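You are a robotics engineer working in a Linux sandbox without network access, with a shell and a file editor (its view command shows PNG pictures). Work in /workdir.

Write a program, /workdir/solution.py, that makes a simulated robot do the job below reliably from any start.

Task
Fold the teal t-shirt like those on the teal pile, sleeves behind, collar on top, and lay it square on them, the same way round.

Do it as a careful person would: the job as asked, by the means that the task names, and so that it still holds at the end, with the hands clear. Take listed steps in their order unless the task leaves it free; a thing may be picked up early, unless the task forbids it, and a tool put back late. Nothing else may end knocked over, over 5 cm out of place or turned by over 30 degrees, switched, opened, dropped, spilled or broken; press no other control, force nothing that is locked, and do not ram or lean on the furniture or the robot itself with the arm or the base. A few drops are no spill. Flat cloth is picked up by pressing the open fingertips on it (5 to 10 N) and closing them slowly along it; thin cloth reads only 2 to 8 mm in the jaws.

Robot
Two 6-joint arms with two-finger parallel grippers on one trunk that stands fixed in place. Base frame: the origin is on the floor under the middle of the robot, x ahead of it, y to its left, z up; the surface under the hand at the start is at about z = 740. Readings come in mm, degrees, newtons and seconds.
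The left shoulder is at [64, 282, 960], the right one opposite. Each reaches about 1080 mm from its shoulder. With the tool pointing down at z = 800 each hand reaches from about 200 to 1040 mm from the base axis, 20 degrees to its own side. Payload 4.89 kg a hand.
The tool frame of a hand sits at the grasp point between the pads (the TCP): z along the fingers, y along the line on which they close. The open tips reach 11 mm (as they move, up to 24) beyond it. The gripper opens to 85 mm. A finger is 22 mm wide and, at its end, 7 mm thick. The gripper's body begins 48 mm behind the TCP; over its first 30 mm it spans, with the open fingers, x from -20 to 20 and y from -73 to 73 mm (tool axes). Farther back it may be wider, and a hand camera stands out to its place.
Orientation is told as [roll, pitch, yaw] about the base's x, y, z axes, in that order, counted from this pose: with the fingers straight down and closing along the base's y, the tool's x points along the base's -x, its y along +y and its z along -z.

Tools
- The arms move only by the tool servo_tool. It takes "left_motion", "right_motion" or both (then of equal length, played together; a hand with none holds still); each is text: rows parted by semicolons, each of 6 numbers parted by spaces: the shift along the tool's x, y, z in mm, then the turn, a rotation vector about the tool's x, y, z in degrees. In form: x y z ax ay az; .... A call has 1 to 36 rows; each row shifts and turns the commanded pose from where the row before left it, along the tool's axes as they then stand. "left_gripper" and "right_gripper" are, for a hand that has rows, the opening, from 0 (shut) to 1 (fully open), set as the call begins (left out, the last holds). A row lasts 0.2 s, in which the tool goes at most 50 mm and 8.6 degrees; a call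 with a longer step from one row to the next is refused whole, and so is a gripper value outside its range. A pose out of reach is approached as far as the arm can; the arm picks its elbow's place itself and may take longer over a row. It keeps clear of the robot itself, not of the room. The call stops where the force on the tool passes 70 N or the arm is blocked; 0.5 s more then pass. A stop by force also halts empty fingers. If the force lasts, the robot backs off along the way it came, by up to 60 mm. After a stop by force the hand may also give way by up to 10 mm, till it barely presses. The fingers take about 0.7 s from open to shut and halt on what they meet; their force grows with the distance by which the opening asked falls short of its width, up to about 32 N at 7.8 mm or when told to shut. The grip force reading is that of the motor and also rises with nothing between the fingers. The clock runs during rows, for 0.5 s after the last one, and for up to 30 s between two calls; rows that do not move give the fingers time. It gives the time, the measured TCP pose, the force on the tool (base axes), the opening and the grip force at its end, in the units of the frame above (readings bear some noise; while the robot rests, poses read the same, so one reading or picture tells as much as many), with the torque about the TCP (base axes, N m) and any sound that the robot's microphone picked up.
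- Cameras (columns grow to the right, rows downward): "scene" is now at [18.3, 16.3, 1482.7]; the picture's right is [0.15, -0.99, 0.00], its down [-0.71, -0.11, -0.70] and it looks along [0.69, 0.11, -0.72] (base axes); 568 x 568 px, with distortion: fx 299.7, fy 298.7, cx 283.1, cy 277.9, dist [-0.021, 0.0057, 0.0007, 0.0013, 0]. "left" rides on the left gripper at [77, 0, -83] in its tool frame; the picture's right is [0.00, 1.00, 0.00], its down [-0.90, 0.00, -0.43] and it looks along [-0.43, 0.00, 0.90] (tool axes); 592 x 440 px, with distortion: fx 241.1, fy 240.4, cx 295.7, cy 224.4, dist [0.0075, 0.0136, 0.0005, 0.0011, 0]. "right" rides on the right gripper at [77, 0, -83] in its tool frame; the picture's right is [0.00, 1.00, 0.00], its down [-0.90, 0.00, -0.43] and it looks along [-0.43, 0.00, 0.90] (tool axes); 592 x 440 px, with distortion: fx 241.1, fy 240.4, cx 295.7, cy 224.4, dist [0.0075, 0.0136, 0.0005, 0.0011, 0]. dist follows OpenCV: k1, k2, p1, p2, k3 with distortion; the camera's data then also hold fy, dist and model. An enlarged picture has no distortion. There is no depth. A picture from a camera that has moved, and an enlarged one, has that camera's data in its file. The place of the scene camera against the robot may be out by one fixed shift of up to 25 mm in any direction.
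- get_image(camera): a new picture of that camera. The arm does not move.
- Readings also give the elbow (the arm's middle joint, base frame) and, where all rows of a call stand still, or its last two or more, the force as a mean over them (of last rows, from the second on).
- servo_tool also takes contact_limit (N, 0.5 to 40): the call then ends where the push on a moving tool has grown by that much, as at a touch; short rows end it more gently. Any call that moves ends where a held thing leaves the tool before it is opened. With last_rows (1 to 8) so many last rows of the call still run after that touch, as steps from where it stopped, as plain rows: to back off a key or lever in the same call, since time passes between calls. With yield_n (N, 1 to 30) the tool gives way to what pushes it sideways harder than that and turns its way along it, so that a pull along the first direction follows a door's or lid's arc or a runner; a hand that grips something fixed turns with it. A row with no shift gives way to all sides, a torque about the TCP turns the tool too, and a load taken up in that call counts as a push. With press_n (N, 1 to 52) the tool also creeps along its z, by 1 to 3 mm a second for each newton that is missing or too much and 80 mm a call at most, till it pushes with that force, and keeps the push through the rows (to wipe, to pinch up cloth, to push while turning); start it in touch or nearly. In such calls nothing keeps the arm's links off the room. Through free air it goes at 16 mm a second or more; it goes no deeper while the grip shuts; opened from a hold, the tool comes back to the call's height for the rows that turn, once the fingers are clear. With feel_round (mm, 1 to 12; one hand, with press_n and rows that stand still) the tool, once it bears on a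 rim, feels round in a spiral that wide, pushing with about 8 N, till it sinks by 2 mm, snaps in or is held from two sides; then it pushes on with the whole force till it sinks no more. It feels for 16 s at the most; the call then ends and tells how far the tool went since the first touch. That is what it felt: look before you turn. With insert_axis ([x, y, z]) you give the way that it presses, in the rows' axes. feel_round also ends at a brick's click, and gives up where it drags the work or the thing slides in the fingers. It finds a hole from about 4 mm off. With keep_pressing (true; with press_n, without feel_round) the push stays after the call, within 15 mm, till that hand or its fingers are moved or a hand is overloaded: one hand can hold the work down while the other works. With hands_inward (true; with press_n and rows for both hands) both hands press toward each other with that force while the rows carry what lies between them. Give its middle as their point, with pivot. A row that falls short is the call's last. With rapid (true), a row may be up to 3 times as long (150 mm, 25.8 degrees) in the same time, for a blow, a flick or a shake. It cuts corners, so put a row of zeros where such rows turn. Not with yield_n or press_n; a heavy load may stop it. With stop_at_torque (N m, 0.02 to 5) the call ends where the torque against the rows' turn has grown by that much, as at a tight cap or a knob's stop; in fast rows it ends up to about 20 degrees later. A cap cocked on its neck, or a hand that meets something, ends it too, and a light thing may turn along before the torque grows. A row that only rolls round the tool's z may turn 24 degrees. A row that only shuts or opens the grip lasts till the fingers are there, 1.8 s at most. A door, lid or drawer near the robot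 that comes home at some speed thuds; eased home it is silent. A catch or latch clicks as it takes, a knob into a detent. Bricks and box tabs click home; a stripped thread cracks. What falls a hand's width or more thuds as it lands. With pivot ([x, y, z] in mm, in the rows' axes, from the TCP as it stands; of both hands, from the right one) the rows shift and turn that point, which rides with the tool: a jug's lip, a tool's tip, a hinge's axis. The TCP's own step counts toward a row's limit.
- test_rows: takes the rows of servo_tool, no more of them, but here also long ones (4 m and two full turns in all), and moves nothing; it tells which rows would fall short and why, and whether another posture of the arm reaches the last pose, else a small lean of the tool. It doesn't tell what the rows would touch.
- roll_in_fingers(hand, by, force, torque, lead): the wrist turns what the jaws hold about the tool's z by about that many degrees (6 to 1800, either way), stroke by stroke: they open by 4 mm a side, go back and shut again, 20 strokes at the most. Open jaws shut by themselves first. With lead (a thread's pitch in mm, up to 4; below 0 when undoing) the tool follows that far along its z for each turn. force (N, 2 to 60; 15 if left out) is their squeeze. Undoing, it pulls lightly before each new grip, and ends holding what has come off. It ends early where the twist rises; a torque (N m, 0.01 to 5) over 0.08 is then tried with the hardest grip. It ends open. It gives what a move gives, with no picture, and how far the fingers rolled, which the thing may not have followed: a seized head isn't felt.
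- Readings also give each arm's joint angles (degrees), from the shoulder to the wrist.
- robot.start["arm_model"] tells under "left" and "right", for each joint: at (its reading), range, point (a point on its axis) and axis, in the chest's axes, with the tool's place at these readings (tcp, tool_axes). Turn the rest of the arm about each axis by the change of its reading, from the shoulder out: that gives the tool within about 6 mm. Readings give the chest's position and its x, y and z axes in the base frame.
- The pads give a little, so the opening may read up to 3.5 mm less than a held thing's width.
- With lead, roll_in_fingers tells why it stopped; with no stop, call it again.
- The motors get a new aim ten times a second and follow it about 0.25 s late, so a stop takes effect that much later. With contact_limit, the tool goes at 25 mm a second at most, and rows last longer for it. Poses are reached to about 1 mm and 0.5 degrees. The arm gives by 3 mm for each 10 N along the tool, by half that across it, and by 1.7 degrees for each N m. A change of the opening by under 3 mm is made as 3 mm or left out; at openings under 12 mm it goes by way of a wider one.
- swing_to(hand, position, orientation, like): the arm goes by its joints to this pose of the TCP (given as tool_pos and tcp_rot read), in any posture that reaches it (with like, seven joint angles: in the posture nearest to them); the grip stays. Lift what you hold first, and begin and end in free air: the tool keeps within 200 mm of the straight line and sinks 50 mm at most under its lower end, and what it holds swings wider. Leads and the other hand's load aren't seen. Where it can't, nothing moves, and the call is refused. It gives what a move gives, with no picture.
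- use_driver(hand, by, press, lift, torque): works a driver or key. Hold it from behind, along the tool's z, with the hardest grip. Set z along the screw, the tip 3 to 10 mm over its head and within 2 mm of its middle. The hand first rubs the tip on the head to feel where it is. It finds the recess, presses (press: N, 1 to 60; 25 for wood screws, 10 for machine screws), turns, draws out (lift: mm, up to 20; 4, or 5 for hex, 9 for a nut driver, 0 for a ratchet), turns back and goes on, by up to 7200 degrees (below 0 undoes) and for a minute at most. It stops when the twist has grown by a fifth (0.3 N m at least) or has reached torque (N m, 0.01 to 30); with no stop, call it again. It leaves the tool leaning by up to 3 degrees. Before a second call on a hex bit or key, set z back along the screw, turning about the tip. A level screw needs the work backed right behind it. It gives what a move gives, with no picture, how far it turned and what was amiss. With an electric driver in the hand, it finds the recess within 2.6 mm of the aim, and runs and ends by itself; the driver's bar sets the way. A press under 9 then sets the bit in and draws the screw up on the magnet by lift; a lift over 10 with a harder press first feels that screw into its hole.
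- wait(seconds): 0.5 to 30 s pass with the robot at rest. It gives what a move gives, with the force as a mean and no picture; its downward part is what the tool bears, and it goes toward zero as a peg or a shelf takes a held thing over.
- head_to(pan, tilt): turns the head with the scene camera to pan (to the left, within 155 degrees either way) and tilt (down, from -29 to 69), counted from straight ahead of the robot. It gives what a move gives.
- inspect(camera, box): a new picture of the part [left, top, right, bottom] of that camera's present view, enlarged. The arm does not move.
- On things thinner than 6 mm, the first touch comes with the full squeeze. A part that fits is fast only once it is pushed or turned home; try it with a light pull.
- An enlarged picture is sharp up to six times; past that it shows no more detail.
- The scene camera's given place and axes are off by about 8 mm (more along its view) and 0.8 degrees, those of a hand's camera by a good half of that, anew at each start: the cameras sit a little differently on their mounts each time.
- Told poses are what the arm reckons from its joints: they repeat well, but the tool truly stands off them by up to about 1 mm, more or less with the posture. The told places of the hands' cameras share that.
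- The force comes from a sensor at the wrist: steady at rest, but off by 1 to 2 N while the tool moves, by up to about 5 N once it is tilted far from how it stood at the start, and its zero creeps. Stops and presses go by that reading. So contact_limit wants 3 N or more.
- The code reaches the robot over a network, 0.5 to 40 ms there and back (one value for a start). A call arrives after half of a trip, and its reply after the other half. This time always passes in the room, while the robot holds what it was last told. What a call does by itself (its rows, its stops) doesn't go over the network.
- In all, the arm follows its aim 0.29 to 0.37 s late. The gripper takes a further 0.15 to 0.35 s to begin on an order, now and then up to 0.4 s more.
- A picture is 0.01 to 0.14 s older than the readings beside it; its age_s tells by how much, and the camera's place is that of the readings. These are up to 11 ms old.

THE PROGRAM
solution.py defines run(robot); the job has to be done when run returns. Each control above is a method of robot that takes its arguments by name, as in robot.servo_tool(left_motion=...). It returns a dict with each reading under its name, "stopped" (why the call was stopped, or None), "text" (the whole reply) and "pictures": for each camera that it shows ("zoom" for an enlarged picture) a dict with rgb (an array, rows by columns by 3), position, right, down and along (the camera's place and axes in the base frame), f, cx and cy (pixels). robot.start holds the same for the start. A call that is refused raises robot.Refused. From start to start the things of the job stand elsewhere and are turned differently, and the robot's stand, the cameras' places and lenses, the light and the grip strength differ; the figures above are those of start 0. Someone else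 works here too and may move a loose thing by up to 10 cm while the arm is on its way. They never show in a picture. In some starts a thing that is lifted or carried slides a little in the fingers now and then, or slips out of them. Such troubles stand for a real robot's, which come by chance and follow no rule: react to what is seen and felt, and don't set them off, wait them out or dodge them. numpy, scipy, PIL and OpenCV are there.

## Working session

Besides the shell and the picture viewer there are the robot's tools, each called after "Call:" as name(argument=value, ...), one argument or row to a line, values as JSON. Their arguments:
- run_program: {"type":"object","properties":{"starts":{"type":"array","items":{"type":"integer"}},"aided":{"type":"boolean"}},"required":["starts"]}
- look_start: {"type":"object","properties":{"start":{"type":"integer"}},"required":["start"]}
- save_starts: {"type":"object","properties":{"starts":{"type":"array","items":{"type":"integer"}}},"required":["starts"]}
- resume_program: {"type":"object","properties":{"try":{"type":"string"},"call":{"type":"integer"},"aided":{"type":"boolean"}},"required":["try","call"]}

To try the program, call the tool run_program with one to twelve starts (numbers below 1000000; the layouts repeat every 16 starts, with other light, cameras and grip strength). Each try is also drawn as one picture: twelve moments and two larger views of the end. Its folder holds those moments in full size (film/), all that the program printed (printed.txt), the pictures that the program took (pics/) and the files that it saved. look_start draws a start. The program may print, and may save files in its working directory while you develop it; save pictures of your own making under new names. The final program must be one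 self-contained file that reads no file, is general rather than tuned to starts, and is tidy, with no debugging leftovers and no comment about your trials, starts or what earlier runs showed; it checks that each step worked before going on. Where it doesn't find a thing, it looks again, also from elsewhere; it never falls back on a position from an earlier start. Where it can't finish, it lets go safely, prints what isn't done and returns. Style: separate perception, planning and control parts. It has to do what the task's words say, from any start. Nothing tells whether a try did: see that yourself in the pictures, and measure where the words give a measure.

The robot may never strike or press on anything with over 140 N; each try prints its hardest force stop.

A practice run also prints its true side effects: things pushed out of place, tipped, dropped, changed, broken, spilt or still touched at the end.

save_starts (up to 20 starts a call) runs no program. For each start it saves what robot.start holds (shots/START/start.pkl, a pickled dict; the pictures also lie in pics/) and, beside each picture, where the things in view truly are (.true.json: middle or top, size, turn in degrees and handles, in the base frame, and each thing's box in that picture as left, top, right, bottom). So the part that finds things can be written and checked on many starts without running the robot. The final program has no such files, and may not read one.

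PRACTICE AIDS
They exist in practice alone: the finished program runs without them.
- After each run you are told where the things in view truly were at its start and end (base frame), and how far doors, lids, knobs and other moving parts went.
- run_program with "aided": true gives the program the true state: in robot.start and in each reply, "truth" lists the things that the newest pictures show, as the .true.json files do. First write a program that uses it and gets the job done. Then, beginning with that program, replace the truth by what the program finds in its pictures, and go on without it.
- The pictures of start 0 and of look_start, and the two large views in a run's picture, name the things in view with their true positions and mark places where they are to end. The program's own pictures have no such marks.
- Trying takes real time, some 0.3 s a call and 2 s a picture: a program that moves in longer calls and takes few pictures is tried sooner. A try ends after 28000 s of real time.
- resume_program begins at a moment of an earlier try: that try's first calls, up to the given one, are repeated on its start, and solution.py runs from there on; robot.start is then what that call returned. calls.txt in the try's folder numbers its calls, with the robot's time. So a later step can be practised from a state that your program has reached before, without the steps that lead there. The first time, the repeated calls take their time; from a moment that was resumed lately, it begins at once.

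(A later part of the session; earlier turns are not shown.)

```bash
cd /workdir; cat src/d_shirt.py; sed -n 1,330p src/e_planning.py | head -c 15000
```

```text
# ----------------------------------------------------------------------------------------
# Perception: the shirt
# ----------------------------------------------------------------------------------------
# The shirt's own frame: x runs from the hem to the collar, whose two points lie at x = 0.

SHOULDER = np.array([-60.0, 207.0])
CUFF = np.array([-178.0, 358.0])
HEM_CORNER = np.array([-677.0, 235.0])
LOGO = np.array([-163.0, 0.0])
HALF_SHIRT = np.array([[-21, 0], [-17, 50], [0, 75], [-14, 93], SHOULDER, CUFF, [-295, 278], [-276, 235], HEM_CORNER])
SHIRT_MIDDLE = np.array([-330.0, 0.0])


def shirt_outline(length=np.inf, spacing=14):
    """Points round the flat shirt when what lies beyond this length is folded under."""
    outline = evenly(np.vstack([HALF_SHIRT, HALF_SHIRT[:0:-1] * [1, -1]]), 4)
    return evenly(outline.clip([-length, -np.inf]), spacing)


def top_edge_at(y):
    return np.interp(abs(y), HALF_SHIRT[:6, 1], HALF_SHIRT[:6, 0])


class Patch:
    """The cloth as it shows in a plane."""

    def __init__(self, view, mask):
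        self.view, self.mask = view, mask
        self.area = mask.sum() * CELL ** 2
        self.centre = view.grid[mask].mean(0)
        self.outline = view.outline(mask)
        inner, outer = (cv2.distanceTransform(m.astype(np.uint8), cv2.DIST_L2, 3) for m in (mask, ~mask))
        self.distance = (outer - inner) * CELL / 0.955
        self.logo = view.logo(mask)

    @classmethod
    def largest(cls, view, hidden):
        found = blobs(opened(view.cloth() & ~hidden, 5), 4000)
        return cls(view, ndimage.binary_fill_holes(found[0])) if found else None

    def gap(self, points):
        """How far outside the cloth these points lie; below zero inside."""
        return self.view.value_at(self.distance, points)

    def edge_from(self, point, direction):
        """The first place on the cloth's edge on the way from a point inside it."""
        way = point + np.arange(0, 400.0)[:, None] * direction
        return way[np.argmax(self.gap(way) > 0)]

    def inside_edge(self, point, angle, inset):
        """The place that lies this far inside the cloth's edge, on the line through a point near that edge."""
        return self.edge_from(point - 45 * heading(angle), heading(angle)) - inset * heading(angle)

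    def inward(self, point):
        near = self.mask & (np.linalg.norm(self.view.grid - point, axis=-1) < 50)
        return unit(self.view.grid[near].mean(0) - point)

    def corners(self):
        """The points where the outline stands out most, the sharpest first."""
        filled = cv2.GaussianBlur(self.mask.astype(np.float32), (0, 0), 22 / CELL)
        bluntness = self.view.value_at(filled, self.outline)
        chosen = []
        for i in np.argsort(bluntness):
            if bluntness[i] < 0.47 and all(np.linalg.norm(self.outline[i] - c) > 60 for c in chosen):
                chosen.append(self.outline[i])
        return np.array(chosen)


class ShirtFit:
    """The outline of the flat shirt, folded across at this length, laid over a patch. It may stretch and shear a little.

    Of its sides, 1 is the left one, seen toward the collar.
    """

    def __init__(self, patch, length=np.inf):
        self.patch = patch
        self.points = shirt_outline(length)
        self.weights = np.where(np.abs(self.points[:, 1]) > HEM_CORNER[1] + 4, 0.4, 1.0)
        self.body = np.array([[x, y] for x in np.linspace(self.points[:, 0].min() + 37, -96, 9) for y in np.linspace(-180, 180, 5)])
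        self.logo = patch.logo
        self.params = max((self.refined(guess) for guess in self.guesses()), key=self.merit)

    @property
    def angle(self):
        return self.params[2]

    @property
    def gaps(self):
        return self.patch.gap(self.place(self.points))

    @property
    def share(self):
        """The share of the outline along which the cloth's edge runs."""
        return np.average(np.abs(self.gaps) < 12, weights=self.weights)

    @property
    def face_up(self):
        return self.logo is not None and norm(self.place(LOGO) - self.logo) < 45

    def part(self, low, high):
        """The fit of the part that lies between these places along the shirt."""
        fit = copy.copy(self)
        fit.weights = self.weights * (self.points[:, 0] > low) * (self.points[:, 0] < high)
        fit.params = fit.refined([*self.params[:3], 0, 0, 0])
        return fit

    def place(self, local, params=None):
        x, y, angle, longer, wider, shear = self.params if params is None else params
        strained = (np.asarray(local, float) - SHIRT_MIDDLE) @ np.array([[1 + longer, shear], [shear, 1 + wider]])
        return turned(strained, angle) + [x, y]

    def guesses(self):
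        steps = np.arange(-120, 121, 12.0)
        round_centre = self.patch.centre + np.stack(np.meshgrid(steps, steps), -1).reshape(-1, 2)
        local = np.vstack([self.points[::3], self.body[::2]]) - SHIRT_MIDDLE
        count, found = len(self.points[::3]), []
        for angle in range(0, 360, 5):
            centres = round_centre - turned(local.mean(0), angle)
            cells = ((centres[:, None] + turned(local, angle) - self.patch.view.low) / CELL).astype(int)
            gap = self.patch.distance[tuple(np.moveaxis(np.clip(cells, 0, np.subtract(self.patch.mask.shape, 1)), -1, 0))]
            score = np.average(np.exp(-(gap[:, :count] / 18) ** 2), axis=1, weights=self.weights[::3])
            score += 0.5 * (gap[:, count:] < 0).mean(1)
            if self.logo is not None:
                miss = np.linalg.norm(centres + turned(LOGO - SHIRT_MIDDLE, angle) - self.logo, axis=1)
                score += 0.3 * (miss < 45)
            found.append((score.max(), *centres[score.argmax()], angle))
        guesses = []
        for _, x, y, angle in sorted(found, reverse=True):
            if len(guesses) < 3 and all(abs(wrap(angle - g[2])) > 25 for g in guesses):
                guesses.append([x, y, angle, 0, 0, 0])
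        return guesses

    def refined(self, guess):
        def misses(params):
            edge = self.patch.gap(self.place(self.points, params)) * self.weights
            logo = self.place(LOGO, params) - self.logo if self.logo is not None else np.zeros(2)
            return np.concatenate([edge, np.tile(logo, 2), np.tile(params[3:] * 120, 5)])

        most = np.array([np.inf, np.inf, np.inf, 0.06, 0.09, 0.07])
        return optimize.least_squares(misses, guess, bounds=(-most, most), loss="cauchy", f_scale=7.0, max_nfev=20,
                                      x_scale=[1, 1, 0.2, 0.004, 0.004, 0.004]).x

    def merit(self, params):
        edge = np.exp(-(self.patch.gap(self.place(self.points, params)) / 12) ** 2)
        filled = self.patch.gap(self.place(self.body, params)) < 0
        logo = self.logo is not None and norm(self.place(LOGO, params) - self.logo) < 45
        return np.average(edge, weights=self.weights) + 0.5 * filled.mean() + 0.3 * logo

    def misfit_near(self, local, radius=45):
        """How far the cloth's edge strays from the shirt's outline round a point of it."""
        return max(np.abs(self.gaps[norm(self.points - local) < radius]), default=np.inf)

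    def unevenness(self, length):
        """How far the shirt is from lying flat enough to be folded across at this length, in mm."""
        if not self.face_up:
            return np.inf
        longer, wider, _ = np.abs(self.params[3:])
        return max(80 * (0.95 - self.share), -longer * HEM_CORNER[0], 1.6 * wider * HEM_CORNER[1],
                   0.8 * norm(self.place(LOGO) - self.logo),
                   *(self.misfit_near([-length, side * HEM_CORNER[1]], 55) for side in (1, -1)))

    def free_sleeves(self):
        """The sides whose sleeves stand out, and so lie neither on the body nor under it."""
        return [side for side in (1, -1) if self.patch.gap(self.place(joined([-120, -160, -200], side * 268))).min() < 0]

    def cuffs(self):
        """The places on the cloth's edge that come nearest to the sleeves' ends."""
        outline = self.patch.outline
        return [outline[norm(outline - self.place(CUFF * [1, side])).argmin()] for side in (1, -1)]


class HalvedShirt:
    """The shirt folded across, measured in a frame that stands square to its crease and starts between its collar's points."""

    def __init__(self, fit):
        self.patch = fit.patch
        self.frame = Rect(fit.place([0, 0]), fit.angle, 0, 0)
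        left, right = (self.edge_at(side * np.arange(70, 171, 20), 180).mean() for side in (1, -1))
        self.frame.angle -= np.degrees(np.arctan2(left - right, 240))
        self.frame.centre = self.frame.place(self.collar())
        self.length = -np.median(self.edge_at(np.arange(-150, 151, 20), 180))

    def edge_at(self, ys, way):
        """Where lines along the shirt leave the cloth: at its top for way 0, at its crease for way 180."""
        edge = [self.patch.edge_from(self.frame.place([-180, y]), heading(self.frame.angle + way)) for y in ys]
        return self.frame.local(edge)[:, 0]

    def collar(self):
        """The middle between the two points that stand out of the top edge a collar's width apart."""
        ys = np.arange(-150, 151, 2.0)
        top = self.edge_at(ys, 0)
        peak = ndimage.gaussian_filter1d(top, 1.5) - ndimage.gaussian_filter1d(top, 10)
        score = peak[:, None] + peak - 0.008 * (ys[:, None] - ys - 146) ** 2 - 0.0005 * (ys[:, None] + ys) ** 2
        points = list(np.unravel_index(score.argmax(), score.shape))
        return [top[points].mean() + 2, ys[points].mean()]

    def flaws(self, length, width):
        """How far the shirt is from giving a clean packet of this size, in mm."""
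        start = self.frame.place([35 - self.length, 0])
        ends = self.frame.local([self.patch.edge_from(start, heading(self.frame.angle + way)) for way in (90, -90)])[:, 1]
        ys = np.arange(-230, 231, 10.0)
        beyond = self.edge_at(ys, 0) - top_edge_at(np.minimum(np.abs(ys), width - np.abs(ys)))
        return {"too long": self.length - length, "too short": length - self.length, "askew": 0.6 * abs(ends.mean()),
                "gathered": (2 * HEM_CORNER[1] - np.ptp(ends)) / 2.5, "hem out": 0.7 * beyond.max()}


def stack_flaws(pile, bare, loaded):
    """How far the shirt on the pile is from lying square on it, in mm, from like views before and after."""
    if bare is None or loaded is None or loaded.logo is None:
        return {"not lying flat with its print up": np.inf}
    below, above = pile.local(bare.outline), pile.local(loaded.outline)
    middle = [below[:, 0].max() + LOGO[0] + 3, (below[:, 1].min() + below[:, 1].max()) / 2]
    folds = [-above[:, 0], above[:, 1], -above[:, 1]]
    return {"over the edge": max(*(above.max(0) - below.max(0)), *(below.min(0) - above.min(0))),
            "too large": (np.ptp(above, axis=0) - np.ptp(below, axis=0)).max() - 8,
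            "sticking out": 1.4 * max(edge.max() - np.median(edge[edge > edge.max() - 40]) for edge in folds),
            "off the middle": np.abs(pile.local(loaded.logo) - middle).max()}


def hanging_patch(camera, centre, angle, pile_corners):
    """The cloth in the upright plane through the fingertips, as [drop, way along the hands' line]."""
    along, down = np.append(heading(angle), 0), np.array([0, 0, -1.0])
    view = PlaneView(camera, (-40, -520), (860, 520), lambda g: centre + g[..., :1] * down + g[..., 1:] * along)
    normal, rays = np.cross(along, down), pile_corners - camera.position
    hits = camera.position + rays * ((centre - camera.position) @ normal / (rays @ normal))[:, None] - centre
    return Patch.largest(view, view.inside(hull_of(np.stack([hits @ down, hits @ along], -1))))


# ----------------------------------------------------------------------------------------
# Planning: room for the arms, grasps and paths
# ----------------------------------------------------------------------------------------
# A path is a list of legs; a leg is (mm a row, {hand: pose}). A leg without poses is a pause.

FAST, CARRY, LAY, SLOW = 130.0, 70.0, 42.0, 20.0
STILL = (SLOW, {})
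LOOKOUT = {hand: np.array([500.0, SIDE[hand] * 350, 1180, 0, 0, 0]) for hand in HANDS}
ASIDE = {hand: np.array([380.0, SIDE[hand] * 560, 1150, 0, 0, 0]) for hand in HANDS}
HOVER = 100.0
LAYER, PACKET_HEIGHT, DRAPE_RADIUS = 3.0, 20.0, 25.0
LEAST_MARGIN = -8.0
LEANS = np.vstack([[0, 0], 14 * heading(np.arange(0, 360, 60)), 28 * heading(np.arange(30, 360, 60))])


def shortfall(margin, wanted):
    return np.maximum(wanted - margin, 0.0) ** 2


@dataclass
class Bench:
    """The table top, the pile on it and the arms that work there."""

    arms: dict
    low: np.ndarray
    high: np.ndarray
    z: float
    pile: Rect = None
    pile_top: float = None

    def on_table(self, places):
        return np.minimum(places - self.low, self.high - places).min(-1)

    def draped(self, places):
        """Where cloth spread over these places comes to lie: beyond the near edge it hangs down."""
        over = np.maximum(self.low[0] - places[..., 0], 0)
        bend = np.minimum(over / DRAPE_RADIUS, np.pi / 2)
        drop = over + DRAPE_RADIUS * (1 - np.cos(bend) - bend)
        return joined(places[..., 0] + over - DRAPE_RADIUS * np.sin(bend), places[..., 1], self.z + LAYER - drop)

    def room(self, places, overhang):
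        """How far cloth at these places is from the wall, the pile, hanging over too far and being out of sight."""
        edges = np.minimum(places - self.low + [overhang, 0], self.high - places - [30, 0]).min(-1)
        sight = 2 * places[..., 0] + 50 - np.abs(places[..., 1])
        return np.minimum(np.minimum(edges, sight), -1.5 * self.pile.depth(places) - 40)

    def middle(self):
        """The middle of the wider stretch of table beside the pile, as far as both hands reach it."""
        ys = self.pile.corners()[:, 1]
        ends = max((self.low[1], ys.min()), (ys.max(), self.high[1]), key=lambda e: e[1] - e[0])
        return np.array([np.clip(self.low[0] + 280, 560, 720), np.mean(np.clip(ends, -650, 650))])

    def margin(self, poses):
        """How far the arms stay from the end of their reach, the wall, the table, the trunk and each other."""
        margins, bulk = [pose[..., 0] - 170 for pose in poses.values()], []
        for hand, arm in self.arms.items():
            reach, balls = arm.posture(poses.get(hand, ASIDE[hand]))
            clear = np.minimum(self.high[0] - balls[..., 0], balls[..., 2] - self.z + 15)
            clear[..., 5:] = np.minimum(clear[..., 5:], norm(balls[..., 5:, :2]) - np.where(balls[..., 5:, 2] > 1200, 75, 150))
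            margins += [reach, (clear - Arm.RADII).min(-1)]
            bulk.append(np.moveaxis(balls, -1, 0).astype(np.float32))
        apart = np.sqrt(sum((a[..., None] - b[..., None, :]) ** 2 for a, b in zip(*bulk))) - (Arm.RADII[:, None] + Arm.RADII)
        return np.min(np.broadcast_arrays(*margins, apart.min((-2, -1)) - 38), axis=0)

    def effort(self, poses):
        """How awkward these poses are."""
        return 5 * shortfall(self.margin(poses), 25) + 0.5 * sum(norm(pose[..., 4:]) ** 2 for pose in poses.values())

    def effort_at(self, places, z, closing=None):
        """How awkward it is to have the fingertips over these places {hand: places}, closing along this angle."""
        poses = {}
        for hand, place in places.items():
            azimuth = self.arms[hand].azimuth(place)
            yaw = azimuth if closing is None else azimuth + wrap(closing + 90 - azimuth, 180)
            poses[hand] = self.arms[hand].pose_at(at_height(place, z), yaw, self.z)
        return self.effort(poses)

    def pinch_effort(self, places, closing=None):
        return self.effort_at(places, self.z, closing) + sum(
            3 * shortfall(self.on_table(place), 45) + 0.3 * shortfall(900 - norm(place - self.arms[hand].base), 0)
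            for hand, place in places.items())

    def fold_effort(self, places):
        """How awkward it is to pinch a fold line at these places, closing across it, and to lift it."""
        closing = line_angle(*places.values()) + 90
        return self.pinch_effort(places, closing) + self.effort_at(places, self.z + HOVER, closing)


def by_hands(a, b):
    """Two places, shared out between the hands as their sides of the table suggest."""
    a_is_left = (dot(a - b, turned(unit(a + b + [400, 0]), 90)) > 0)[..., None]
    return {"left": np.where(a_is_left, a, b), "right": np.where(a_is_left, b, a)}


def line_angle(left, right):
    """The angle of the line from the right hand to the left one, within half a turn of their lying side by side."""
    return 90 + wrap(bearing(left - right) - 90)


def plan_sightings(bench, view):
    """Sets of poses whose shut fingertips show against the bare table."""
    arms, z, eye = bench.arms, bench.z, view.camera.position
    green = view.colour[..., 1]
    top = view.seen & (bench.on_table(view.grid) > 0)
    bare = ~grown(~top | (green < 0.7 * np.median(green[top])), 70)
    places = view.grid[::20, ::20][bare[::20, ::20]]
    behind = view.camera.cast(at_height(places, z + 45), z)
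    places = places[(view.value_at(bare.astype(np.float32), behind) > 0.9) & (np.abs(bearing(places - eye[:2])) < 38)]
    usable = {}
    for hand in HANDS:
        distance = norm(places - arms[hand].base)
        usable[hand] = places[(distance > 380) & (distance < 820) & (places[:, 0] > 470)]
    sets, taken = [], np.array([[650.0, 0.0]])
    for _ in range(5):
        poses, limit = {}, usable["left"][:, 1].max(initial=-1000) - 300
        for hand in HANDS[::-1]:
            free = usable[hand][SIDE[hand] * (usable[hand][:, 1] - limit) > 0]
            if len(free):
                spot = free[np.argmax(norm(free[:, None] - taken).min(1))]
                taken, limit = np.vstack([taken, spot]), spot[1] + 290
                sight = np.append(spot, z + 40) - eye
                steep = max(0.0, np.degrees(np.arctan2(-sight[2], np.hypot(*sight[:2]))) - 44)
                pose = tip_pose(eye + sight, bearing(sight) + 90 * SIDE[hand], -steep * unit(sight[:2]), z)
                poses = {**poses, hand: pose} if bench.margin({**poses, hand: pose}) > 0 else poses
        sets += [poses] if poses else []
    return sets


def pinch_options(bench, hand, grasp, surface, leeway, turn_to_come, opening):
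    """The best poses that set both open fingertips on the surface, and their costs.

    A grasp is a place and the way along which the fingers close, give or take the leeway.
    """
    place, closing = grasp
    azimuth = bench.arms[hand].azimuth(place)
    turn, flip, lean = (a.ravel() for a in np.meshgrid(np.arange(-leeway, leeway + 1, 15), (90, -90), (0, 12, 22, 32)))
    yaw = azimuth + wrap(closing + turn + flip - azimuth)
    outward = heading(yaw) * np.sign(np.cos(np.radians(yaw - azimuth)))[:, None]
    poses = tip_pose(np.append(place, surface), yaw, lean[:, None] * outward, surface, opening)
    margin = np.minimum(bench.arms[hand].posture(poses)[0], bench.arms[hand].posture(raised(poses, HOVER))[0])
    cost = np.abs(turn) + 0.8 * lean + 0.15 * np.abs(yaw - azimuth) + np.maximum(np.abs(yaw + turn_to_come) - 110, 0)
    best = np.argsort(cost + shortfall(margin, 10))[:22]
    return poses[best], cost[best]


def plan_pinches(bench, grasps, surface, leeway, later_angle=90.0, opening=PINCH_OPENING):
    """The poses for grasps {hand: grasp}, or None if they can't be made."""
    places = np.array([place for place, _ in grasps.values()])
    if bench.on_table(places).min() < 8 or surface < bench.pile_top and bench.pile.depth(places).max() > -35:
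        return None
    turn = later_angle - line_angle(grasps["left"][0], grasps["right"][0]) if len(grasps) == 2 else 0.0
    options = {hand: pinch_options(bench, hand, grasp, surface, leeway, turn, opening) for hand, grasp in grasps.items()}
    picks = dict(zip(options, np.indices([len(cost) for _, cost in options.values()]).reshape(len(options), -1)))
    poses = {hand: options[hand][0][pick] for hand, pick in picks.items()}
    above = {**ASIDE, **{hand: raised(pose, HOVER) for hand, pose in poses.items()}}
    on_the_way = [{hand: LOOKOUT[hand] + share * (above[hand] - LOOKOUT[hand]) for hand in HANDS} for share in (0.75, 1)]
    margin = np.min([bench.margin(stage) for stage in (poses, *on_the_way)], axis=0)
    cost = sum(options[hand][1][pick] for hand, pick in picks.items()) + 0.1 * shortfall(margin, 20)
    best = np.argmin(cost + 1e4 * (margin < LEAST_MARGIN))
    return {hand: pose[best] for hand, pose in poses.items()} if margin[best] >= LEAST_MARGIN else None


def plan_pairs(bench, first, second, leeway):
    """The poses for two grasps on the table, first by the hands that suit them and then the other way round."""
    if by_hands(first[0], second[0])["left"][1] != first[0][1]:
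        first, second = second, first
    plans = (plan_pinches(bench, dict(zip(HANDS, pair)), bench.z + LAYER, leeway) for pair in ((first, second), (second, first)))
    return filter(None, plans)


def plan_single(bench, grasp, surface, leeway):
    """The pose of the nearest hand that can make this grasp, or None."""
    hands = sorted(HANDS, key=lambda hand: norm(grasp[0] - bench.arms[hand].base))
    return next(filter(None, (plan_pinches(bench, {hand: grasp}, surface, leeway) for hand in hands)), None)


def cheapest_walk(costs, states, stiffness):
    """One of the states for each row of costs, such that these costs and the changes of state sum up to least."""
    changes = stiffness * norm(states[:, None] - states) ** 2
    totals = list(itertools.accumulate(costs, lambda total, cost: (total + changes).min(1) + cost))
    picks = [totals.pop().argmin()]
    while totals:
        picks.append((totals.pop() + changes[picks[-1]]).argmin())
    return states[picks[::-1]]


class Hold:
    """How the hands hold the cloth: a span apart on a line, each turned by its twist against that line.

    A station is [x, y, z, the line's angle, slack]: the hands are that much closer than the span.
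    The legs of a hold are (mm a row, station).
    """

    def __init__(self, poses, stretch=0.0, station=None):
        tips = np.array([tip_of(poses[hand]) for hand in HANDS if hand in poses])
        angle = line_angle(*tips) if len(tips) == 2 else 90.0
        self.twist = {hand: pose[3] - angle for hand, pose in poses.items()}
        self.span = norm((tips[0] - tips[-1])[:2]) + stretch
        self.station = np.array([*tips.mean(0), angle, 0.0]) if station is None else station

    def places(self, stations):
        half = np.maximum(self.span - stations[..., 4:], 0) / 2 * (len(self.twist) - 1) * heading(stations[..., 3])
        return {hand: stations[..., :2] + SIDE[hand] * half for hand in self.twist}

    def poses(self, bench, stations, leans=(0.0, 0.0)):
        poses = {}
        for hand, place in self.places(stations).items():
            arm = bench.arms[hand]
            yaw = stations[..., 3] + self.twist[hand] if len(self.twist) == 2 else arm.azimuth(place)
            poses[hand] = arm.pose_at(at_height(place, stations[..., 2]), yaw, bench.z + 5, leans[HANDS.index(hand)])
        return poses

    def efforts(self, bench, stations):
        """How awkward these stations are with each pair of further leans."""
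        effort = bench.effort(self.poses(bench, stations[..., None, None, :], (LEANS[:, None], LEANS)))
        return (effort + np.zeros((len(LEANS), len(LEANS)))).reshape(*stations.shape[:-1], -1)

    def hung(self, points):
        """Where places on the table come to hang, as [drop, way along the line], and the side on which most lie."""
        along, across = turned(points - self.station[:2], -self.station[3]).T
        return joined(np.abs(across), along), int(np.sign(across.mean()))

    def extent(self, change):
        return norm(change[..., :3]) + np.radians(np.abs(change[..., 3])) * self.span / 2 + np.abs(change[..., 4]) / 2

    def path(self, bench, legs, least=LEAST_MARGIN):
        """The path through these legs, eased at their ends, the hands leaning to keep the arms apart; or None."""
        knots = np.array([self.station] + [end for _, end in legs])
        extents, numbers = self.extent(np.diff(knots, axis=0)), np.arange(len(knots))

        def shares(spacings):
            return np.concatenate([i + np.linspace(0, 1, int(count) + 2)[1:] for i, count in enumerate(extents / spacings)])

        steps = np.array([step for step, _ in legs])
        keys, rows = np.append(0, shares(100.0)), shares(steps)
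        rows -= np.sin(2 * np.pi * rows) / (4 * np.pi)
        pairs = np.reshape(list(itertools.product(LEANS, LEANS)), (-1, 4))
        leans = blend(rows, keys, cheapest_walk(self.efforts(bench, blend(keys, numbers, knots)), pairs, 1.0))
        poses = self.poses(bench, blend(rows, numbers, knots), (leans[:, :2], leans[:, 2:]))
        if bench.margin(poses).min() < least:
            return None
        return [(1.7 * steps[int(share - 1e-6)], dict(zip(poses, row))) for share, *row in zip(rows, *poses.values())]

    def route(self, bench, legs, least=LEAST_MARGIN):
        """These legs, after one that lifts the cloth by way of the handiest station if that is needed; or None."""
        start, goal = self.station, legs[0][1]
        if start[2] > goal[2] - 100 and self.path(bench, legs, least):
            return legs
        hub = np.array([620, np.clip(bench.middle()[1], -150, 150), 0, 90, 0])
        ways = [start + 0.1 * (goal - start), (start + goal) / 2, hub]
        vias = np.array([[*place[:2], start[2] + rise * (goal[2] - start[2]), turn[3], goal[4]]
                         for place, turn, rise in itertools.product(ways, ways, (0.3, 0.65, 0.95))])
        passed = np.stack([(start + vias) / 2, vias, (2 * vias + goal) / 3, (vias + 2 * goal) / 3])
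        cost = self.efforts(bench, passed).min(-1).sum(0) + self.extent(vias - start) + self.extent(goal - vias)
        for via in vias[np.argsort(cost + 0.7 * (goal[2] - vias[:, 2]))[:2]]:
            if self.path(bench, [(CARRY, via)] + legs, least):
                return [(CARRY, via)] + legs
        return None


@dataclass
class Laying:
    """A way to lay hanging cloth down so that it trails from the hands."""

    drag: float
    step: float
    slack: float
    overhang: float
    heaped: float = 0.0

    def legs(self, centre, angle, trail, length, surface):
        """The lowest part is let down in a heap, the rest is laid and dragged a little, and then the tension is eased."""
        def station(place, height, slack=0.0):
            return joined(*np.moveaxis(place, -1, 0), surface + height, angle, slack)

        start, carry = centre + trail * (length - self.he
```

```bash
cd /workdir; sed -n 245,650p src/e_planning.py
```

```text
        """These legs, after one that lifts the cloth by way of the handiest station if that is needed; or None."""
        start, goal = self.station, legs[0][1]
        if start[2] > goal[2] - 100 and self.path(bench, legs, least):
            return legs
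        hub = np.array([620, np.clip(bench.middle()[1], -150, 150), 0, 90, 0])
        ways = [start + 0.1 * (goal - start), (start + goal) / 2, hub]
        vias = np.array([[*place[:2], start[2] + rise * (goal[2] - start[2]), turn[3], goal[4]]
                         for place, turn, rise in itertools.product(ways, ways, (0.3, 0.65, 0.95))])
        passed = np.stack([(start + vias) / 2, vias, (2 * vias + goal) / 3, (vias + 2 * goal) / 3])
        cost = self.efforts(bench, passed).min(-1).sum(0) + self.extent(vias - start) + self.extent(goal - vias)
        for via in vias[np.argsort(cost + 0.7 * (goal[2] - vias[:, 2]))[:2]]:
            if self.path(bench, [(CARRY, via)] + legs, least):
                return [(CARRY, via)] + legs
        return None


@dataclass
class Laying:
    """A way to lay hanging cloth down so that it trails from the hands."""

    drag: float
    step: float
    slack: float
    overhang: float
    heaped: float = 0.0

    def legs(self, centre, angle, trail, length, surface):
        """The lowest part is let down in a heap, the rest is laid and dragged a little, and then the tension is eased."""
        def station(place, height, slack=0.0):
            return joined(*np.moveaxis(place, -1, 0), surface + height, angle, slack)

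        start, carry = centre + trail * (length - self.heaped + self.drag), 1.5 * self.step
        return [(carry, station(start, length + 50)), (SLOW + self.heaped / 5, station(start, length - self.heaped + 8)),
                (self.step, station(centre, 10)), (SLOW, station(centre, 10, self.slack))]


def plan_lay(bench, hold, outline, sides, later_cost, laying):
    """The cost of the best place to lay the hanging cloth, and the legs that do it; None if there is none.

    The outline is given as [drop, way along the hands' line]. Of the sides {side: cost}, 1 brings
    the face that looks at the robot to the top. later_cost tells what a place means for the next steps.
    """
    length, two = outline[:, 0].max(), len(hold.twist) == 2
    x, y, angle, side = (a.ravel() for a in np.meshgrid(
        np.arange(bench.low[0] + 25, bench.high[0] - 40, 32), np.arange(max(bench.low[1], -600), min(bench.high[1], 800), 32),
        np.arange(-10, 191, 10) if two else np.arange(0, 360, 15), list(sides)))
    centre, along, trail = joined(x, y), heading(angle), heading(angle + 90 * side)
    line = angle if two else np.full(len(angle), 90.0)
    (_, above), _, (_, end), _ = laying.legs(centre, line, trail, length, bench.z)
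    possible = np.ones(len(centre), bool)
    for stations in (above, end):
        for hand, place in hold.places(stations).items():
            possible &= (norm(place - bench.arms[hand].base) < 1080) & (place[:, 0] > 170)
    for place in hold.places(end).values():
        possible &= (bench.on_table(place) > 15) & (bench.pile.depth(place) < -55)

    def placing(picks):
        return lambda point: centre[picks] + min(point[0], length - laying.heaped) * trail[picks] + point[1] * along[picks]

    picks = np.flatnonzero(possible)
    rim = np.array([placing(picks)(point) for point in evenly(hull_of(outline), 110)])
    room = bench.room(rim, laying.overhang).min(0)
    cost = 2 * shortfall(room, 15) + 0.4 * shortfall(bench.on_table(rim), 0).mean(0)
    cost += 0.003 * norm(rim.mean(0) - bench.middle()) ** 2 + np.where(side[picks] > 0, sides.get(1, 0), sides.get(-1, 0))
    picks, cost = picks[room > -50], cost[room > -50]
    for most, more in ((4000, lambda i: 0.5 * bench.effort(hold.poses(bench, end[i]))),
                       (2500, lambda i: 2 * shortfall(bench.margin(hold.poses(bench, above[i])), 15)),
                       (1500, lambda i: later_cost(placing(i)))):
        best = np.argsort(cost)[:most]
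        picks, cost = picks[best], cost[best] + (more(picks[best]) if len(best) else 0)
    for i in np.argsort(cost)[np.unique(np.geomspace(1, max(len(cost), 1), 9).astype(int) - 1)[:len(cost)]]:
        legs = hold.route(bench, laying.legs(centre[picks[i]], line[picks[i]], trail[picks[i]], length, bench.z), 0.0)
        if legs:
            return cost[i], legs
    return None


# ----------------------------------------------------------------------------------------
# Planning: spreading the shirt
# ----------------------------------------------------------------------------------------

WRONG_FACE_COST = 30000.0
EDGE_COSTS = {"shoulder and shoulder": 0, "hem and hem": 6000, "hem and shoulder": 6000, "hem and cuff": 8000}


def plan_loose_lay(bench, hold, outline, sides, later_cost, spare=0.0):
    """Like plan_lay, but where the cloth is too long for the room, its lowest part is left in a heap.

    That does little harm as long as it takes no more than the spare length.
    """
    plans = []
    for heaped, harm in ((0, 0), (70, 5000), (180, 20000), (350, 80000)):
        cost = 25 * heaped if heaped <= spare else harm
        if not plans or min(plan[0] for plan in plans) > cost:
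            laying = Laying(45, LAY * 1.2, 10, 110, heaped) if len(hold.twist) == 2 else Laying(45, CARRY, 0, -20, heaped)
            plan = plan_lay(bench, hold, outline, sides, later_cost, laying)
            plans += [(plan[0] + cost, plan[1])] if plan else []
    return min(plans, key=lambda plan: plan[0], default=None)


def corner_grasp(patch, corner):
    inward = patch.inward(corner)
    return corner + 22 * inward, bearing(inward)


def plan_one_corner(bench, patch, surface, skip):
    """One hand's pose on a part of the cloth that stands out and is not known only as a high part's shadow."""
    def merit(corner):
        facing = -patch.inward(corner) @ unit(corner - patch.view.camera.position[:2])
        heaped = patch.area < 90000 and np.ptp(patch.outline, axis=0).max() < 450
        return norm(corner - patch.centre) - (300 * max(facing, 0) if heaped else 0)

    found = []
    for corner in [*sorted(patch.corners(), key=merit, reverse=True), *patch.outline[::25]]:
        poses = plan_single(bench, corner_grasp(patch, corner), surface, 90)
        found += [poses] if poses else []
        if len(found) > skip:
            break
    return found[-1] if found else None


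def ends_and_apex(points):
    """The two points farthest apart, the one nearer the apex first, and the apex farthest from their line."""
    hull = hull_of(points)
    apart = norm(hull[:, None] - hull)
    a, b = hull[list(np.unravel_index(apart.argmax(), apart.shape))]
    apex = hull[np.abs((hull - a) @ turned(unit(b - a), 90)).argmax()]
    return (a, b, apex) if norm(a - apex) < norm(b - apex) else (b, a, apex)


def plan_two_corners(bench, patch, pairs):
    """Poses on the first of these pairs of corners by which the shirt can be lifted, or None."""
    for pair in pairs:
        for poses in plan_pairs(bench, *(corner_grasp(patch, corner) for corner in pair), 90):
            if norm(pair[0] - pair[1]) > 280 and plan_showing(bench, Hold(poses)):
                return poses
    return None


def edge_ends(fit):
    """Where the shirt's corners and shoulders can be taken, as {(name, side): (how far they stray from the fit, place)}."""
    ends, corners = {}, fit.patch.corners()
    for side in (1, -1):
        for name, point in (("hem", HEM_CORNER * [1, side]), ("cuff", CUFF * [1, side])):
            corner = min(corners, key=lambda c: norm(c - fit.place(point)), default=fit.patch.outline[0])
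            ends[name, side] = max(fit.misfit_near(point, 40), norm(corner - fit.place(point)) / 2.5), corner_grasp(fit.patch, corner)[0]
        points = [np.array([top_edge_at(y), y * side]) for y in (SHOULDER[1] - 15, SHOULDER[1] - 70)]
        misfits = [fit.misfit_near(point, 35) for point in points]
        pick = int(misfits[0] > max(14, misfits[1]))
        ends["shoulder", side] = misfits[pick], fit.patch.inside_edge(fit.place(points[pick]), fit.angle, 22)
    return {end: found for end, found in ends.items() if found[0] < 28}


def likely_edges(fit):
    """The edges by which the shirt may be lifted, as (cost, name, their two grasps)."""
    ends = edge_ends(fit)
    for name, cost in EDGE_COSTS.items():
        first, second = name.split(" and ")
        for side, other in [(1, -1)] if first == second else [(1, 1), (-1, -1)]:
            if (first, side) in ends and (second, other) in ends:
                misfits, places = zip(ends[first, side], ends[second, other])
                yield cost + 8 * sum(np.square(misfits)), name, [(place, bearing(places[0] - places[1]) + 90) for place in places]


def plan_flat_lay(bench, hold, outline, marks, face_side):
    """The cost and legs for laying the open shirt face up, so that it can be folded across or lifted by its shoulders.

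    The marks are the two ends of that fold, the two shoulders and the logo. The fold is handiest with the collar ahead.
    """
    def later_cost(place):
        places = [place(mark.clip([0, -np.inf])) for mark in marks]
        hands = by_hands(*places[:2])
        behind = dot(turned(hands["left"] - hands["right"], 90), places[2] - places[0]) > 0
        return bench.fold_effort(hands) + 0.3 * bench.pinch_effort(by_hands(*places[2:4])) + 1500 * behind

    spare = outline[:, 0].max() - marks[[0, 1, 4], 0].max() - 75
    return plan_loose_lay(bench, hold, outline, {face_side: 0.0, -face_side: WRONG_FACE_COST}, later_cost, spare)


def fold_marks(fit):
    return fit.place([[x, side * SHOULDER[1]] for x in (SHIRT_MIDDLE[0], SHOULDER[0] - 20) for side in (1, -1)] + [LOGO])


def plan_edge(bench, fit, penalties):
    """The name of the edge by which the shirt is best lifted and laid flat, and the poses for it; None if there is none."""
    best_cost, best = np.inf, None
    for cost, name, grasps in sorted(likely_edges(fit), key=lambda edge: edge[0]):
        cost += penalties.get(name, 0)
        for poses in plan_pairs(bench, *grasps, 90) if cost < best_cost else ():
            hold = Hold(poses)
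            outline, body_side = hold.hung(fit.place(shirt_outline()))
            legs = plan_showing(bench, hold)
            plan = legs and plan_flat_lay(bench, Hold(poses, 20, legs[-1][1]), outline, hold.hung(fold_marks(fit))[0],
                                          body_side if fit.face_up else -body_side)
            if plan and cost + plan[0] < best_cost:
                best_cost, best = cost + plan[0], (name, poses)
    return best


def plan_showing(bench, hold):
    """The legs that lift the cloth and let it hang free before the camera, with room to stretch it; or None."""
    height, y = 710 if len(hold.twist) == 2 else 790, np.clip(bench.middle()[1], -200, 200)
    for x in (680, 590, 500):
        shown = np.array([x, y, bench.z + height, 90, 30])
        legs = hold.route(bench, [(CARRY * 1.2, shown), (FAST, shown - [0, 0, 0, 0, 150])])
        if legs:
            return legs[:-1]
    return None


def plan_spreading_lay(bench, hold, hanging):
    """The legs that lay the shown cloth down so that the grasps that come next are within reach, or None."""
    outline = hanging.outline[::4].clip([0, -np.inf])
    length = outline[:, 0].max()
    if len(hold.twist) == 1:
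        outline = np.array([[0, 0], [150, 110], [length, 90], [length, -90], [150, -110]])
        pair, sides = [[20, 0], [length - 20, 0]], {1: 0.0}
    else:
        fit = ShirtFit(hanging)
        if fit.share > 0.4 and hanging.area > 200000:
            plan = plan_flat_lay(bench, hold, outline, fold_marks(fit), -1 if hanging.logo is None else 1)
            return plan and plan[1]
        near, _, apex = ends_and_apex(outline)
        pair, sides = (apex, near), {1: 0.0, -1: 0.0}
    plan = plan_loose_lay(bench, hold, outline, sides, lambda place: bench.pinch_effort(by_hands(*map(place, pair))))
    return plan and plan[1]


# ----------------------------------------------------------------------------------------
# Planning: folding and stacking
# ----------------------------------------------------------------------------------------
# The shirt is first folded across, its hem under its shoulders. It is then lifted by one lengthwise
# fold line, so that both flaps hang down and can't swing out. On the pile the far flap is laid first,
# and the body back over it and over the near flap.

STRETCH = 40.0
CREASE_BULGE, PILE_ROUNDING = 6.0, 10.0
COLLAR_INSET, CREASE_INSET = 74.0, 24.0


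@dataclass
class Stacking:
    """A way to lay the halved shirt on the pile at this place: by the fold line on this side, this hand at the collar."""

    pile: Rect
    side: int
    collar_hand: str
    cost: float = 0.0

    @property
    def angle(self):
        return self.pile.angle + (0 if self.collar_hand == "left" else 180)

    def shared(self, collar_end, crease_end):
        return {hand: collar_end if hand == self.collar_hand else crease_end for hand in HANDS}

    def fold_line(self, length):
        """Where the hands take a halved shirt of this length, in its own frame."""
        return joined([-COLLAR_INSET, CREASE_INSET - length], self.side * (self.pile.width / 2 + 7))

    def legs(self, top):
        """The cloth lags behind the hands where they turn, and the fold stands out beyond them where they end.

        The far fold takes up more cloth at the crease, so that end is put down farther out.
        """
        def station(across, height, skew=0.0, slack=0.0):
            place = self.pile.place([(CREASE_INSET - COLLAR_INSET) / 2 + PILE_ROUNDING, self.side * across])
            return np.array([*place, top + height, self.angle + self.side * skew, slack])

        half = self.pile.width / 2
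        drop, turn = CUFF[1] + half + 5, (-half - 32, 2 * half + 10)
        start = turn[0] + drop - turn[1]
        return [*[(CARRY, station(start, drop + 40, 5))] * 3, (30, station(start, drop, 5)), (30, station(*turn, 5)),
                (30, station(half - 19, 16, -1.5)), (SLOW, station(half - 19, 16, -1.5, 18))]


def plan_stackings(bench, cloth=None):
    """The ways to lay the shirt on the pile, the best first.

    For each the pile is pushed as far as both hands need, but not against the outline of this cloth.
    """
    pile, ways = bench.pile, []
    inward = pile.angle - 90 * np.sign(pile.centre[1]) + np.arange(-30, 31, 15)
    shifts = np.vstack([[0, 0], (np.arange(40, 450, 30)[:, None, None] * heading(inward)).reshape(-1, 2)])
    on_table = bench.on_table(pile.corners()[:, None] + shifts).min(0)
    shifts = shifts[on_table >= min(5, on_table[0])]
    if cloth is not None:
        shifts = shifts[(pile.depth(cloth[::4, None] - shifts).max(0) < -22) | ~shifts.any(1)]
    for side, collar_hand in itertools.product((1, -1), HANDS):
        way = Stacking(pile, side, collar_hand)
        ends = way.shared(*(np.array([*place, 0, pile.angle, 0, 0]) for place in pile.place(way.fold_line(pile.length + 40))))
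        hold, (above, *_, turn, end, _) = Hold(ends), (station for _, station in way.legs(bench.pile_top))
        stations = np.array([above, turn, end])[:, None] + joined(*shifts.T, 0, 0, 0)
        cost = hold.efforts(bench, stations).min(-1).sum(0) + 18 * norm(shifts) + 600 * shifts.any(1)
        goal = Rect(pile.centre + shifts[cost.argmin()], pile.angle, pile.length, pile.width)
        ways.append(Stacking(goal, side, collar_hand, cost.min()))
    return sorted(ways, key=lambda way: way.cost)


def plan_clearing(bench):
    """A place for the pile that leaves the table before the robot free to work on."""
    away = -np.sign(bench.middle()[1] - bench.pile.centre[1])
    ys = away * bench.pile.corners()[:, 1]
    room = max(away * bench.low[1], away * bench.high[1]) - ys.max() - 15
    return bench.pile.centre + [0, away * np.clip(150 - ys.min(), 0, max(room, 0)) * (ys.min() < 70)]


def plan_halving(bench, fit, length, ways):
    """The poses and legs that lift the shirt this far below its collar and lay it down on its hem, handy for one of the ways."""
    ends = [(fit.patch.inside_edge(fit.place([-length, side * HEM_CORNER[1]]), fit.angle + 90 * side, 22), fit.angle)
            for side in (1, -1)]
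    plans = []
    for poses in plan_pairs(bench, *ends, 15):
        hold = Hold(poses, STRETCH)
        outline, rim, *lines = (hold.hung(fit.place(points))[0] for points in (
            shirt_outline(length), evenly(hull_of(shirt_outline(length)), 130), *(way.fold_line(length) for way in ways)))

        def later_cost(place, rim=rim, lines=lines):
            costs, placed = [], np.array([place(point) for point in rim])
            for way, line in zip(ways, lines):
                hands = way.shared(*map(place, line))
                turn = np.abs(line_angle(*hands.values()) - way.angle)
                costs.append(way.cost + bench.fold_effort(hands) + 0.1 * turn ** 2 + 4 * shortfall(-turn, -115)
                             + 3 * shortfall(-way.pile.depth(placed).max(0), 45))
            return np.min(costs, axis=0)

        sides = {hold.hung(fit.place([LOGO]))[1]: 0.0}
        plan = plan_lay(bench, hold, outline, sides, later_cost, Laying(35, LAY, STRETCH, 90))
        plans += [(plan[0], poses, plan[1])] if plan else []
    return min(plans, key=lambda plan: plan[0])[1:] if plans else None


def plan_stack(bench, halved, way):
    """The poses and legs that take the halved shirt by a fold line and lay it on the pile in this way, or None."""
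    grasps = way.shared(*((place, halved.frame.angle + 90) for place in halved.frame.place(way.fold_line(halved.length))))
    poses = plan_pinches(bench, grasps, bench.z + 2 * LAYER, 0, way.angle, DEEP_OPENING)
    if poses is None:
        return None
    hold = Hold(poses, STRETCH / 2)
    legs = all(abs(way.angle + twist) < 90 for twist in hold.twist.values()) and hold.route(bench, way.legs(bench.pile_top), 0.0)
    return (poses, legs) if legs else None


def plan_pats(bench, way):
    """One hand's poses for pressing down the shirt on the pile where its folds cross and where it was held."""
    pile = bench.pile
    hand = min(HANDS, key=lambda h: norm(pile.centre - bench.arms[h].base))
    shares = np.array([[-0.38, -0.39], [-0.33, -0.1], [-0.38, 0.4], [0.22, 0.39]])
    places = pile.place(shares * [pile.length, way.side * pile.width])
    plans = (plan_pinches(bench, {hand: (place, pile.angle)}, bench.pile_top + 2 * LAYER, 15, opening=DEEP_OPENING) for place in places)
    return list(filter(None, plans))


def plan_unstacking(bench, packet, skip):
    """One hand's pose for lifting the shirt off the pile, or None. Taken by its collar, it falls open."""
    pile = bench.pile
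    grasps = [(pile.place([along * pile.length, across * pile.width]), pile.angle)
              for along, across in ((0.2, 0.36), (0.2, -0.36), (0, 0), (-0.3, 0))]
    if packet is not None:
        collar = packet.outline[pile.local(packet.outline)[:, 0].argmax()]
        grasps = [(collar - inset * heading(pile.angle), pile.angle + turn) for inset, turn in ((26, 90), (18, 0))] + grasps
    return plan_single(bench, grasps[skip % len(grasps)], bench.pile_top + 2 * LAYER, 15)


def plan_look_down(bench, place):
    """A hand and the pose from which its camera looks down on a place, past the fingers; or None."""
    for height, hand in itertools.product((540, 480, 420), sorted(HANDS, key=lambda h: norm(place - bench.arms[h].base))):
        yaw = bench.arms[hand].azimuth(place) + np.arange(-150, 151, 30)
        poses = joined(*place, bench.pile_top + height, yaw, *(-13 * heading(yaw)).T)
        poses[:, :3] -= axes_of(poses) @ Arm.HAND_BALLS[-1]
        margin = bench.margin({hand: poses})
        if margin.max() > 10:
            return hand, poses[np.argmax(np.minimum(margin, 30))]
    return None


def plan_withdrawal(arms, poses, floor):
    """The path that raises these hands off the cloth and takes them out of the camera's way."""
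    tips = {hand: tip_of(pose) for hand, pose in poses.items()}
    clear = {hand: raised(pose, np.clip(floor + 90 - tips[hand][2], 0, 35)) for hand, pose in poses.items()}
    high = {hand: arms[hand].pose_at(np.append(tip[:2] + 0.2 * (LOOKOUT[hand] - poses[hand])[:2], max(tip[2], floor + 160)),
                                     poses[hand][3], floor, poses[hand][4:] / 2) for hand, tip in tips.items()}
    return [(LAY, clear), (FAST, high), (FAST, {hand: LOOKOUT[hand] for hand in poses})]


def plan_push(bench, goal, lean):
    """The hand, its path and the pile's shift for sliding it toward a goal with the tips of the open fingers; or None."""
    pile, shift = bench.pile, goal - bench.pile.centre
    for normal in sorted(pile.angle + np.arange(0, 360, 90), key=lambda a: abs(wrap(bearing(shift) - a)))[:2]:
        slant = np.clip(wrap(bearing(shift) - normal), -32, 32)
        way = heading(normal + slant)
        depth = (pile.width if abs(wrap(normal - pile.angle, 180)) > 45 else pile.length) / 2 + 11
        contact = pile.centre - way * depth / np.cos(np.radians(slant))
        end = contact + way * (shift @ way)
        tips = at_height([contact - 35 * way, end, end - 25 * way], bench.z)
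        for hand in sorted(HANDS, key=lambda h: norm(contact - bench.arms[h].base)):
            arm = bench.arms[hand]
            outward, azimuth = np.sign(heading(normal) @ (contact - arm.base)), arm.azimuth(contact)
            for tilt, yaw in itertools.product((lean, 0, 15 * outward, 30 * outward), (normal + 180, normal)):
                poses = tip_pose(tips, azimuth + wrap(yaw - azimuth), tilt * heading(normal), bench.z + 5, FULL_OPENING)
                poses = np.vstack([raised(poses[0], 130), poses, raised(poses[2], 130)])
                if shift @ way > 10 and bench.margin({hand: poses}).min() > 0:
                    return hand, [(step, {hand: pose}) for step, pose in zip((FAST, LAY, SLOW, SLOW, CARRY), poses)], end - contact
    return None
```

```bash
cd /workdir; cat src/f_control.py
```

```text
# ----------------------------------------------------------------------------------------
# Control
# ----------------------------------------------------------------------------------------

MOST_ROWS = 36
PRESS = 8.0
RELEASE_OPENING = 30.0


def rows_between(poses):
    """The text of the rows that lead through these poses, one after the other."""
    rows = []
    for a, b in zip(poses, poses[1:]):
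        back = axes_of(a).T
        turn = Rotation.from_matrix(back @ axes_of(b)).as_rotvec(degrees=True)
        rows.append(" ".join(f"{v:.2f}" for v in (*(back @ (b[:3] - a[:3])), *turn)))
    return ";".join(rows)


def row_poses(starts, path):
    """Each hand's pose at the start and after every row, and whether a row needs the rapid mode."""
    poses = {hand: [pose] for hand, pose in starts.items()}
    rapid = False
    for step, targets in path:
        changes = {hand: targets.get(hand, way[-1]) - way[-1] for hand, way in poses.items()}
        shift = max(norm(change[:3]) for change in changes.values())
        turn = max(norm(change[3:]) for change in changes.values())
        count = max(1, int(np.ceil(max(shift / min(step, 148), turn / (8.2 * np.clip(step / 50, 1, 3))))))
        rapid |= shift / count > 49.5 or turn / count > 8.3
        for hand, way in poses.items():
            way.extend(way[-1] + changes[hand] * np.arange(1, count + 1)[:, None] / count)
    return poses, bool(rapid)


class Body:
    """The robot's arms, fingers and head."""

    def __init__(self, robot):
        self.robot = robot
        self.readings = robot.start
        chest = np.array(robot.start["chest position"])
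        self.arms = {hand: Arm(hand, robot.start["arm_model"][hand], chest) for hand in HANDS}
        self.eye = np.array(robot.start["pictures"]["scene"]["position"])
        self.mending = None

    def pose(self, hand):
        position = np.array(self.readings[f"{hand}_tool_pos"])
        turn = Rotation.from_euler("xyz", self.readings[f"{hand}_tcp_rot"], degrees=True)
        yaw = self.arms[hand].azimuth(position)
        return pose_of(position, turn.as_matrix() @ FINGERS_DOWN, yaw)

    def force(self, hand):
        return np.array(self.readings.get(f"{hand}_mean force", self.readings[f"{hand}_contact_force"]))

    def opening(self, hand):
        return self.readings[f"{hand}_gripper_width"]

    def holding(self):
        return {hand: self.pose(hand) for hand in HANDS if 0.8 < self.opening(hand) < 25}

    def follow(self, path, openings=None, hands=(), **options):
        """Run a path. Unless a touch is awaited, it has to arrive."""
        openings = openings or {}
        hands = [h for h in HANDS if h in hands or h in openings or any(h in leg[1] for leg in path)]
        poses, rapid = row_poses({hand: self.pose(hand) for hand in hands}, path)
        grips = {f"{hand}_gripper": width / FULL_OPENING for hand, width in openings.items()}
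        mode = {"rapid": True} if rapid else {}
        for first in range(0, len(poses[hands[0]]) - 1, MOST_ROWS):
            part = {hand: poses[hand][first:first + MOST_ROWS + 1] for hand in hands}
            motions = {f"{hand}_motion": rows_between(way) for hand, way in part.items()}
            try:
                self.readings = self.robot.servo_tool(**motions, **grips, **mode, **options)
            except self.robot.Refused as refusal:
                raise Trouble(f"a move was refused: {refusal}") from refusal
            if options:
                return
            if self.readings["stopped"]:
                raise Trouble(self.readings["stopped"])
            if any(norm(self.pose(hand)[:3] - way[-1][:3]) > 25 for hand, way in part.items()):
                raise Trouble("a hand fell short")
            grips = {}

    def carry(self, path):
        """Run a path with cloth in every hand that it moves, and check that it is still there."""
        if not path:
            raise Trouble("no way to carry the shirt")
        self.follow(path)
        if not {hand for _, poses in path for hand in poses} <= set(self.holding()):
            raise Trouble("the cloth slipped out of the fingers")

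    def withdraw(self, floor):
        """Raise the hands and take them out of the camera's way; one at a time if they hinder each other."""
        for hands in (HANDS, ("left",), ("right",), ("left",)):
            with contextlib.suppress(Trouble):
                self.follow(plan_withdrawal(self.arms, {hand: self.pose(hand) for hand in hands}, floor))
            if all(norm(self.pose(hand)[:3] - LOOKOUT[hand][:3]) < 30 for hand in HANDS):
                return
        for hand in HANDS:
            with contextlib.suppress(self.robot.Refused):
                self.readings = self.robot.swing_to(hand=hand, position=LOOKOUT[hand][:3].tolist(), orientation=[0, 0, 0])

    def hover(self, poses, height, opening):
        """Bring these hands over their poses, and the other one out of their way."""
        above = {hand: raised(pose, height) for hand, pose in poses.items()}
        self.follow([(FAST, {**ASIDE, **above})], dict.fromkeys(poses, opening))

    def touch(self, hand):
        """Lower the shut fingers gently till they meet something, and tell its height."""
        self.follow([(2.0, {hand: raised(self.pose(hand), -70)})], contact_limit=4)
        if not self.readings["stopped"]:
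            raise Trouble("the fingers met nothing")
        return tip_of(self.pose(hand))[2]

    def press(self, poses):
        """From above these poses, press the open fingertips lightly on the cloth."""
        free = {hand: self.force(hand)[2] for hand in poses}
        self.follow([(LAY, {hand: raised(pose, 16) for hand, pose in poses.items()}), (8.0, poses)])
        for least in (4.5, 3.0, 3.0):
            if not all(least < self.force(hand)[2] - free[hand] < 9 + least for hand in poses):
                self.follow([STILL] * 4, hands=poses, press_n=PRESS)

    def pat(self, poses):
        self.hover(poses, 75, DEEP_OPENING)
        self.press(poses)
        self.follow([(SLOW, {hand: raised(pose, 70) for hand, pose in poses.items()})])

    def pinch(self, poses):
        """From above these poses, press the open fingertips on the cloth and shut them."""
        self.press(poses)
        self.follow([STILL], dict.fromkeys(poses, 0.0))
        if any(self.opening(hand) > 12 for hand in poses):
            self.follow([STILL] * 4, hands=poses)
        if not set(poses) <= set(self.holding()):
            raise Trouble("the fingers caught no cloth")

    def stretch(self, room, tension):
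        """Move the hands apart, each by this much at most, till the cloth between them is taut."""
        poses = self.holding()
        step = np.array([*heading(Hold(poses).station[3]), 0, 0, 0, 0])
        self.follow([(SLOW, {hand: pose + SIDE[hand] * room * step for hand, pose in poses.items()})], contact_limit=tension)
        if len(self.holding()) < 2:
            raise Trouble("the cloth slipped out of the fingers")

    def let_go(self, hands=HANDS):
        self.follow([STILL], dict.fromkeys(hands, RELEASE_OPENING))

    def look_at(self, point):
        d = np.asarray(point) - self.eye
        tilt = np.degrees(np.arctan2(-d[2], np.hypot(d[0], d[1])))
        aim = np.array([bearing(d), np.clip(tilt, -25, 65)])
        if np.abs(aim - self.readings["head pan, tilt"]).max() > 2:
            self.readings = self.robot.head_to(pan=float(aim[0]), tilt=float(aim[1]))

    def picture(self, camera="scene"):
        picture = self.robot.get_image(camera=camera)["pictures"][camera]
        return Camera(picture, self.mending if camera == "scene" else None)

    def close_up(self, wide, points, border, camera="scene"):
        """An enlarged picture of the part of the wide one that holds these points."""
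        picture = self.robot.inspect(camera=camera, box=wide.box_round(points, border))["pictures"]["zoom"]
        return Camera(picture, self.mending if camera == "scene" else None)
```

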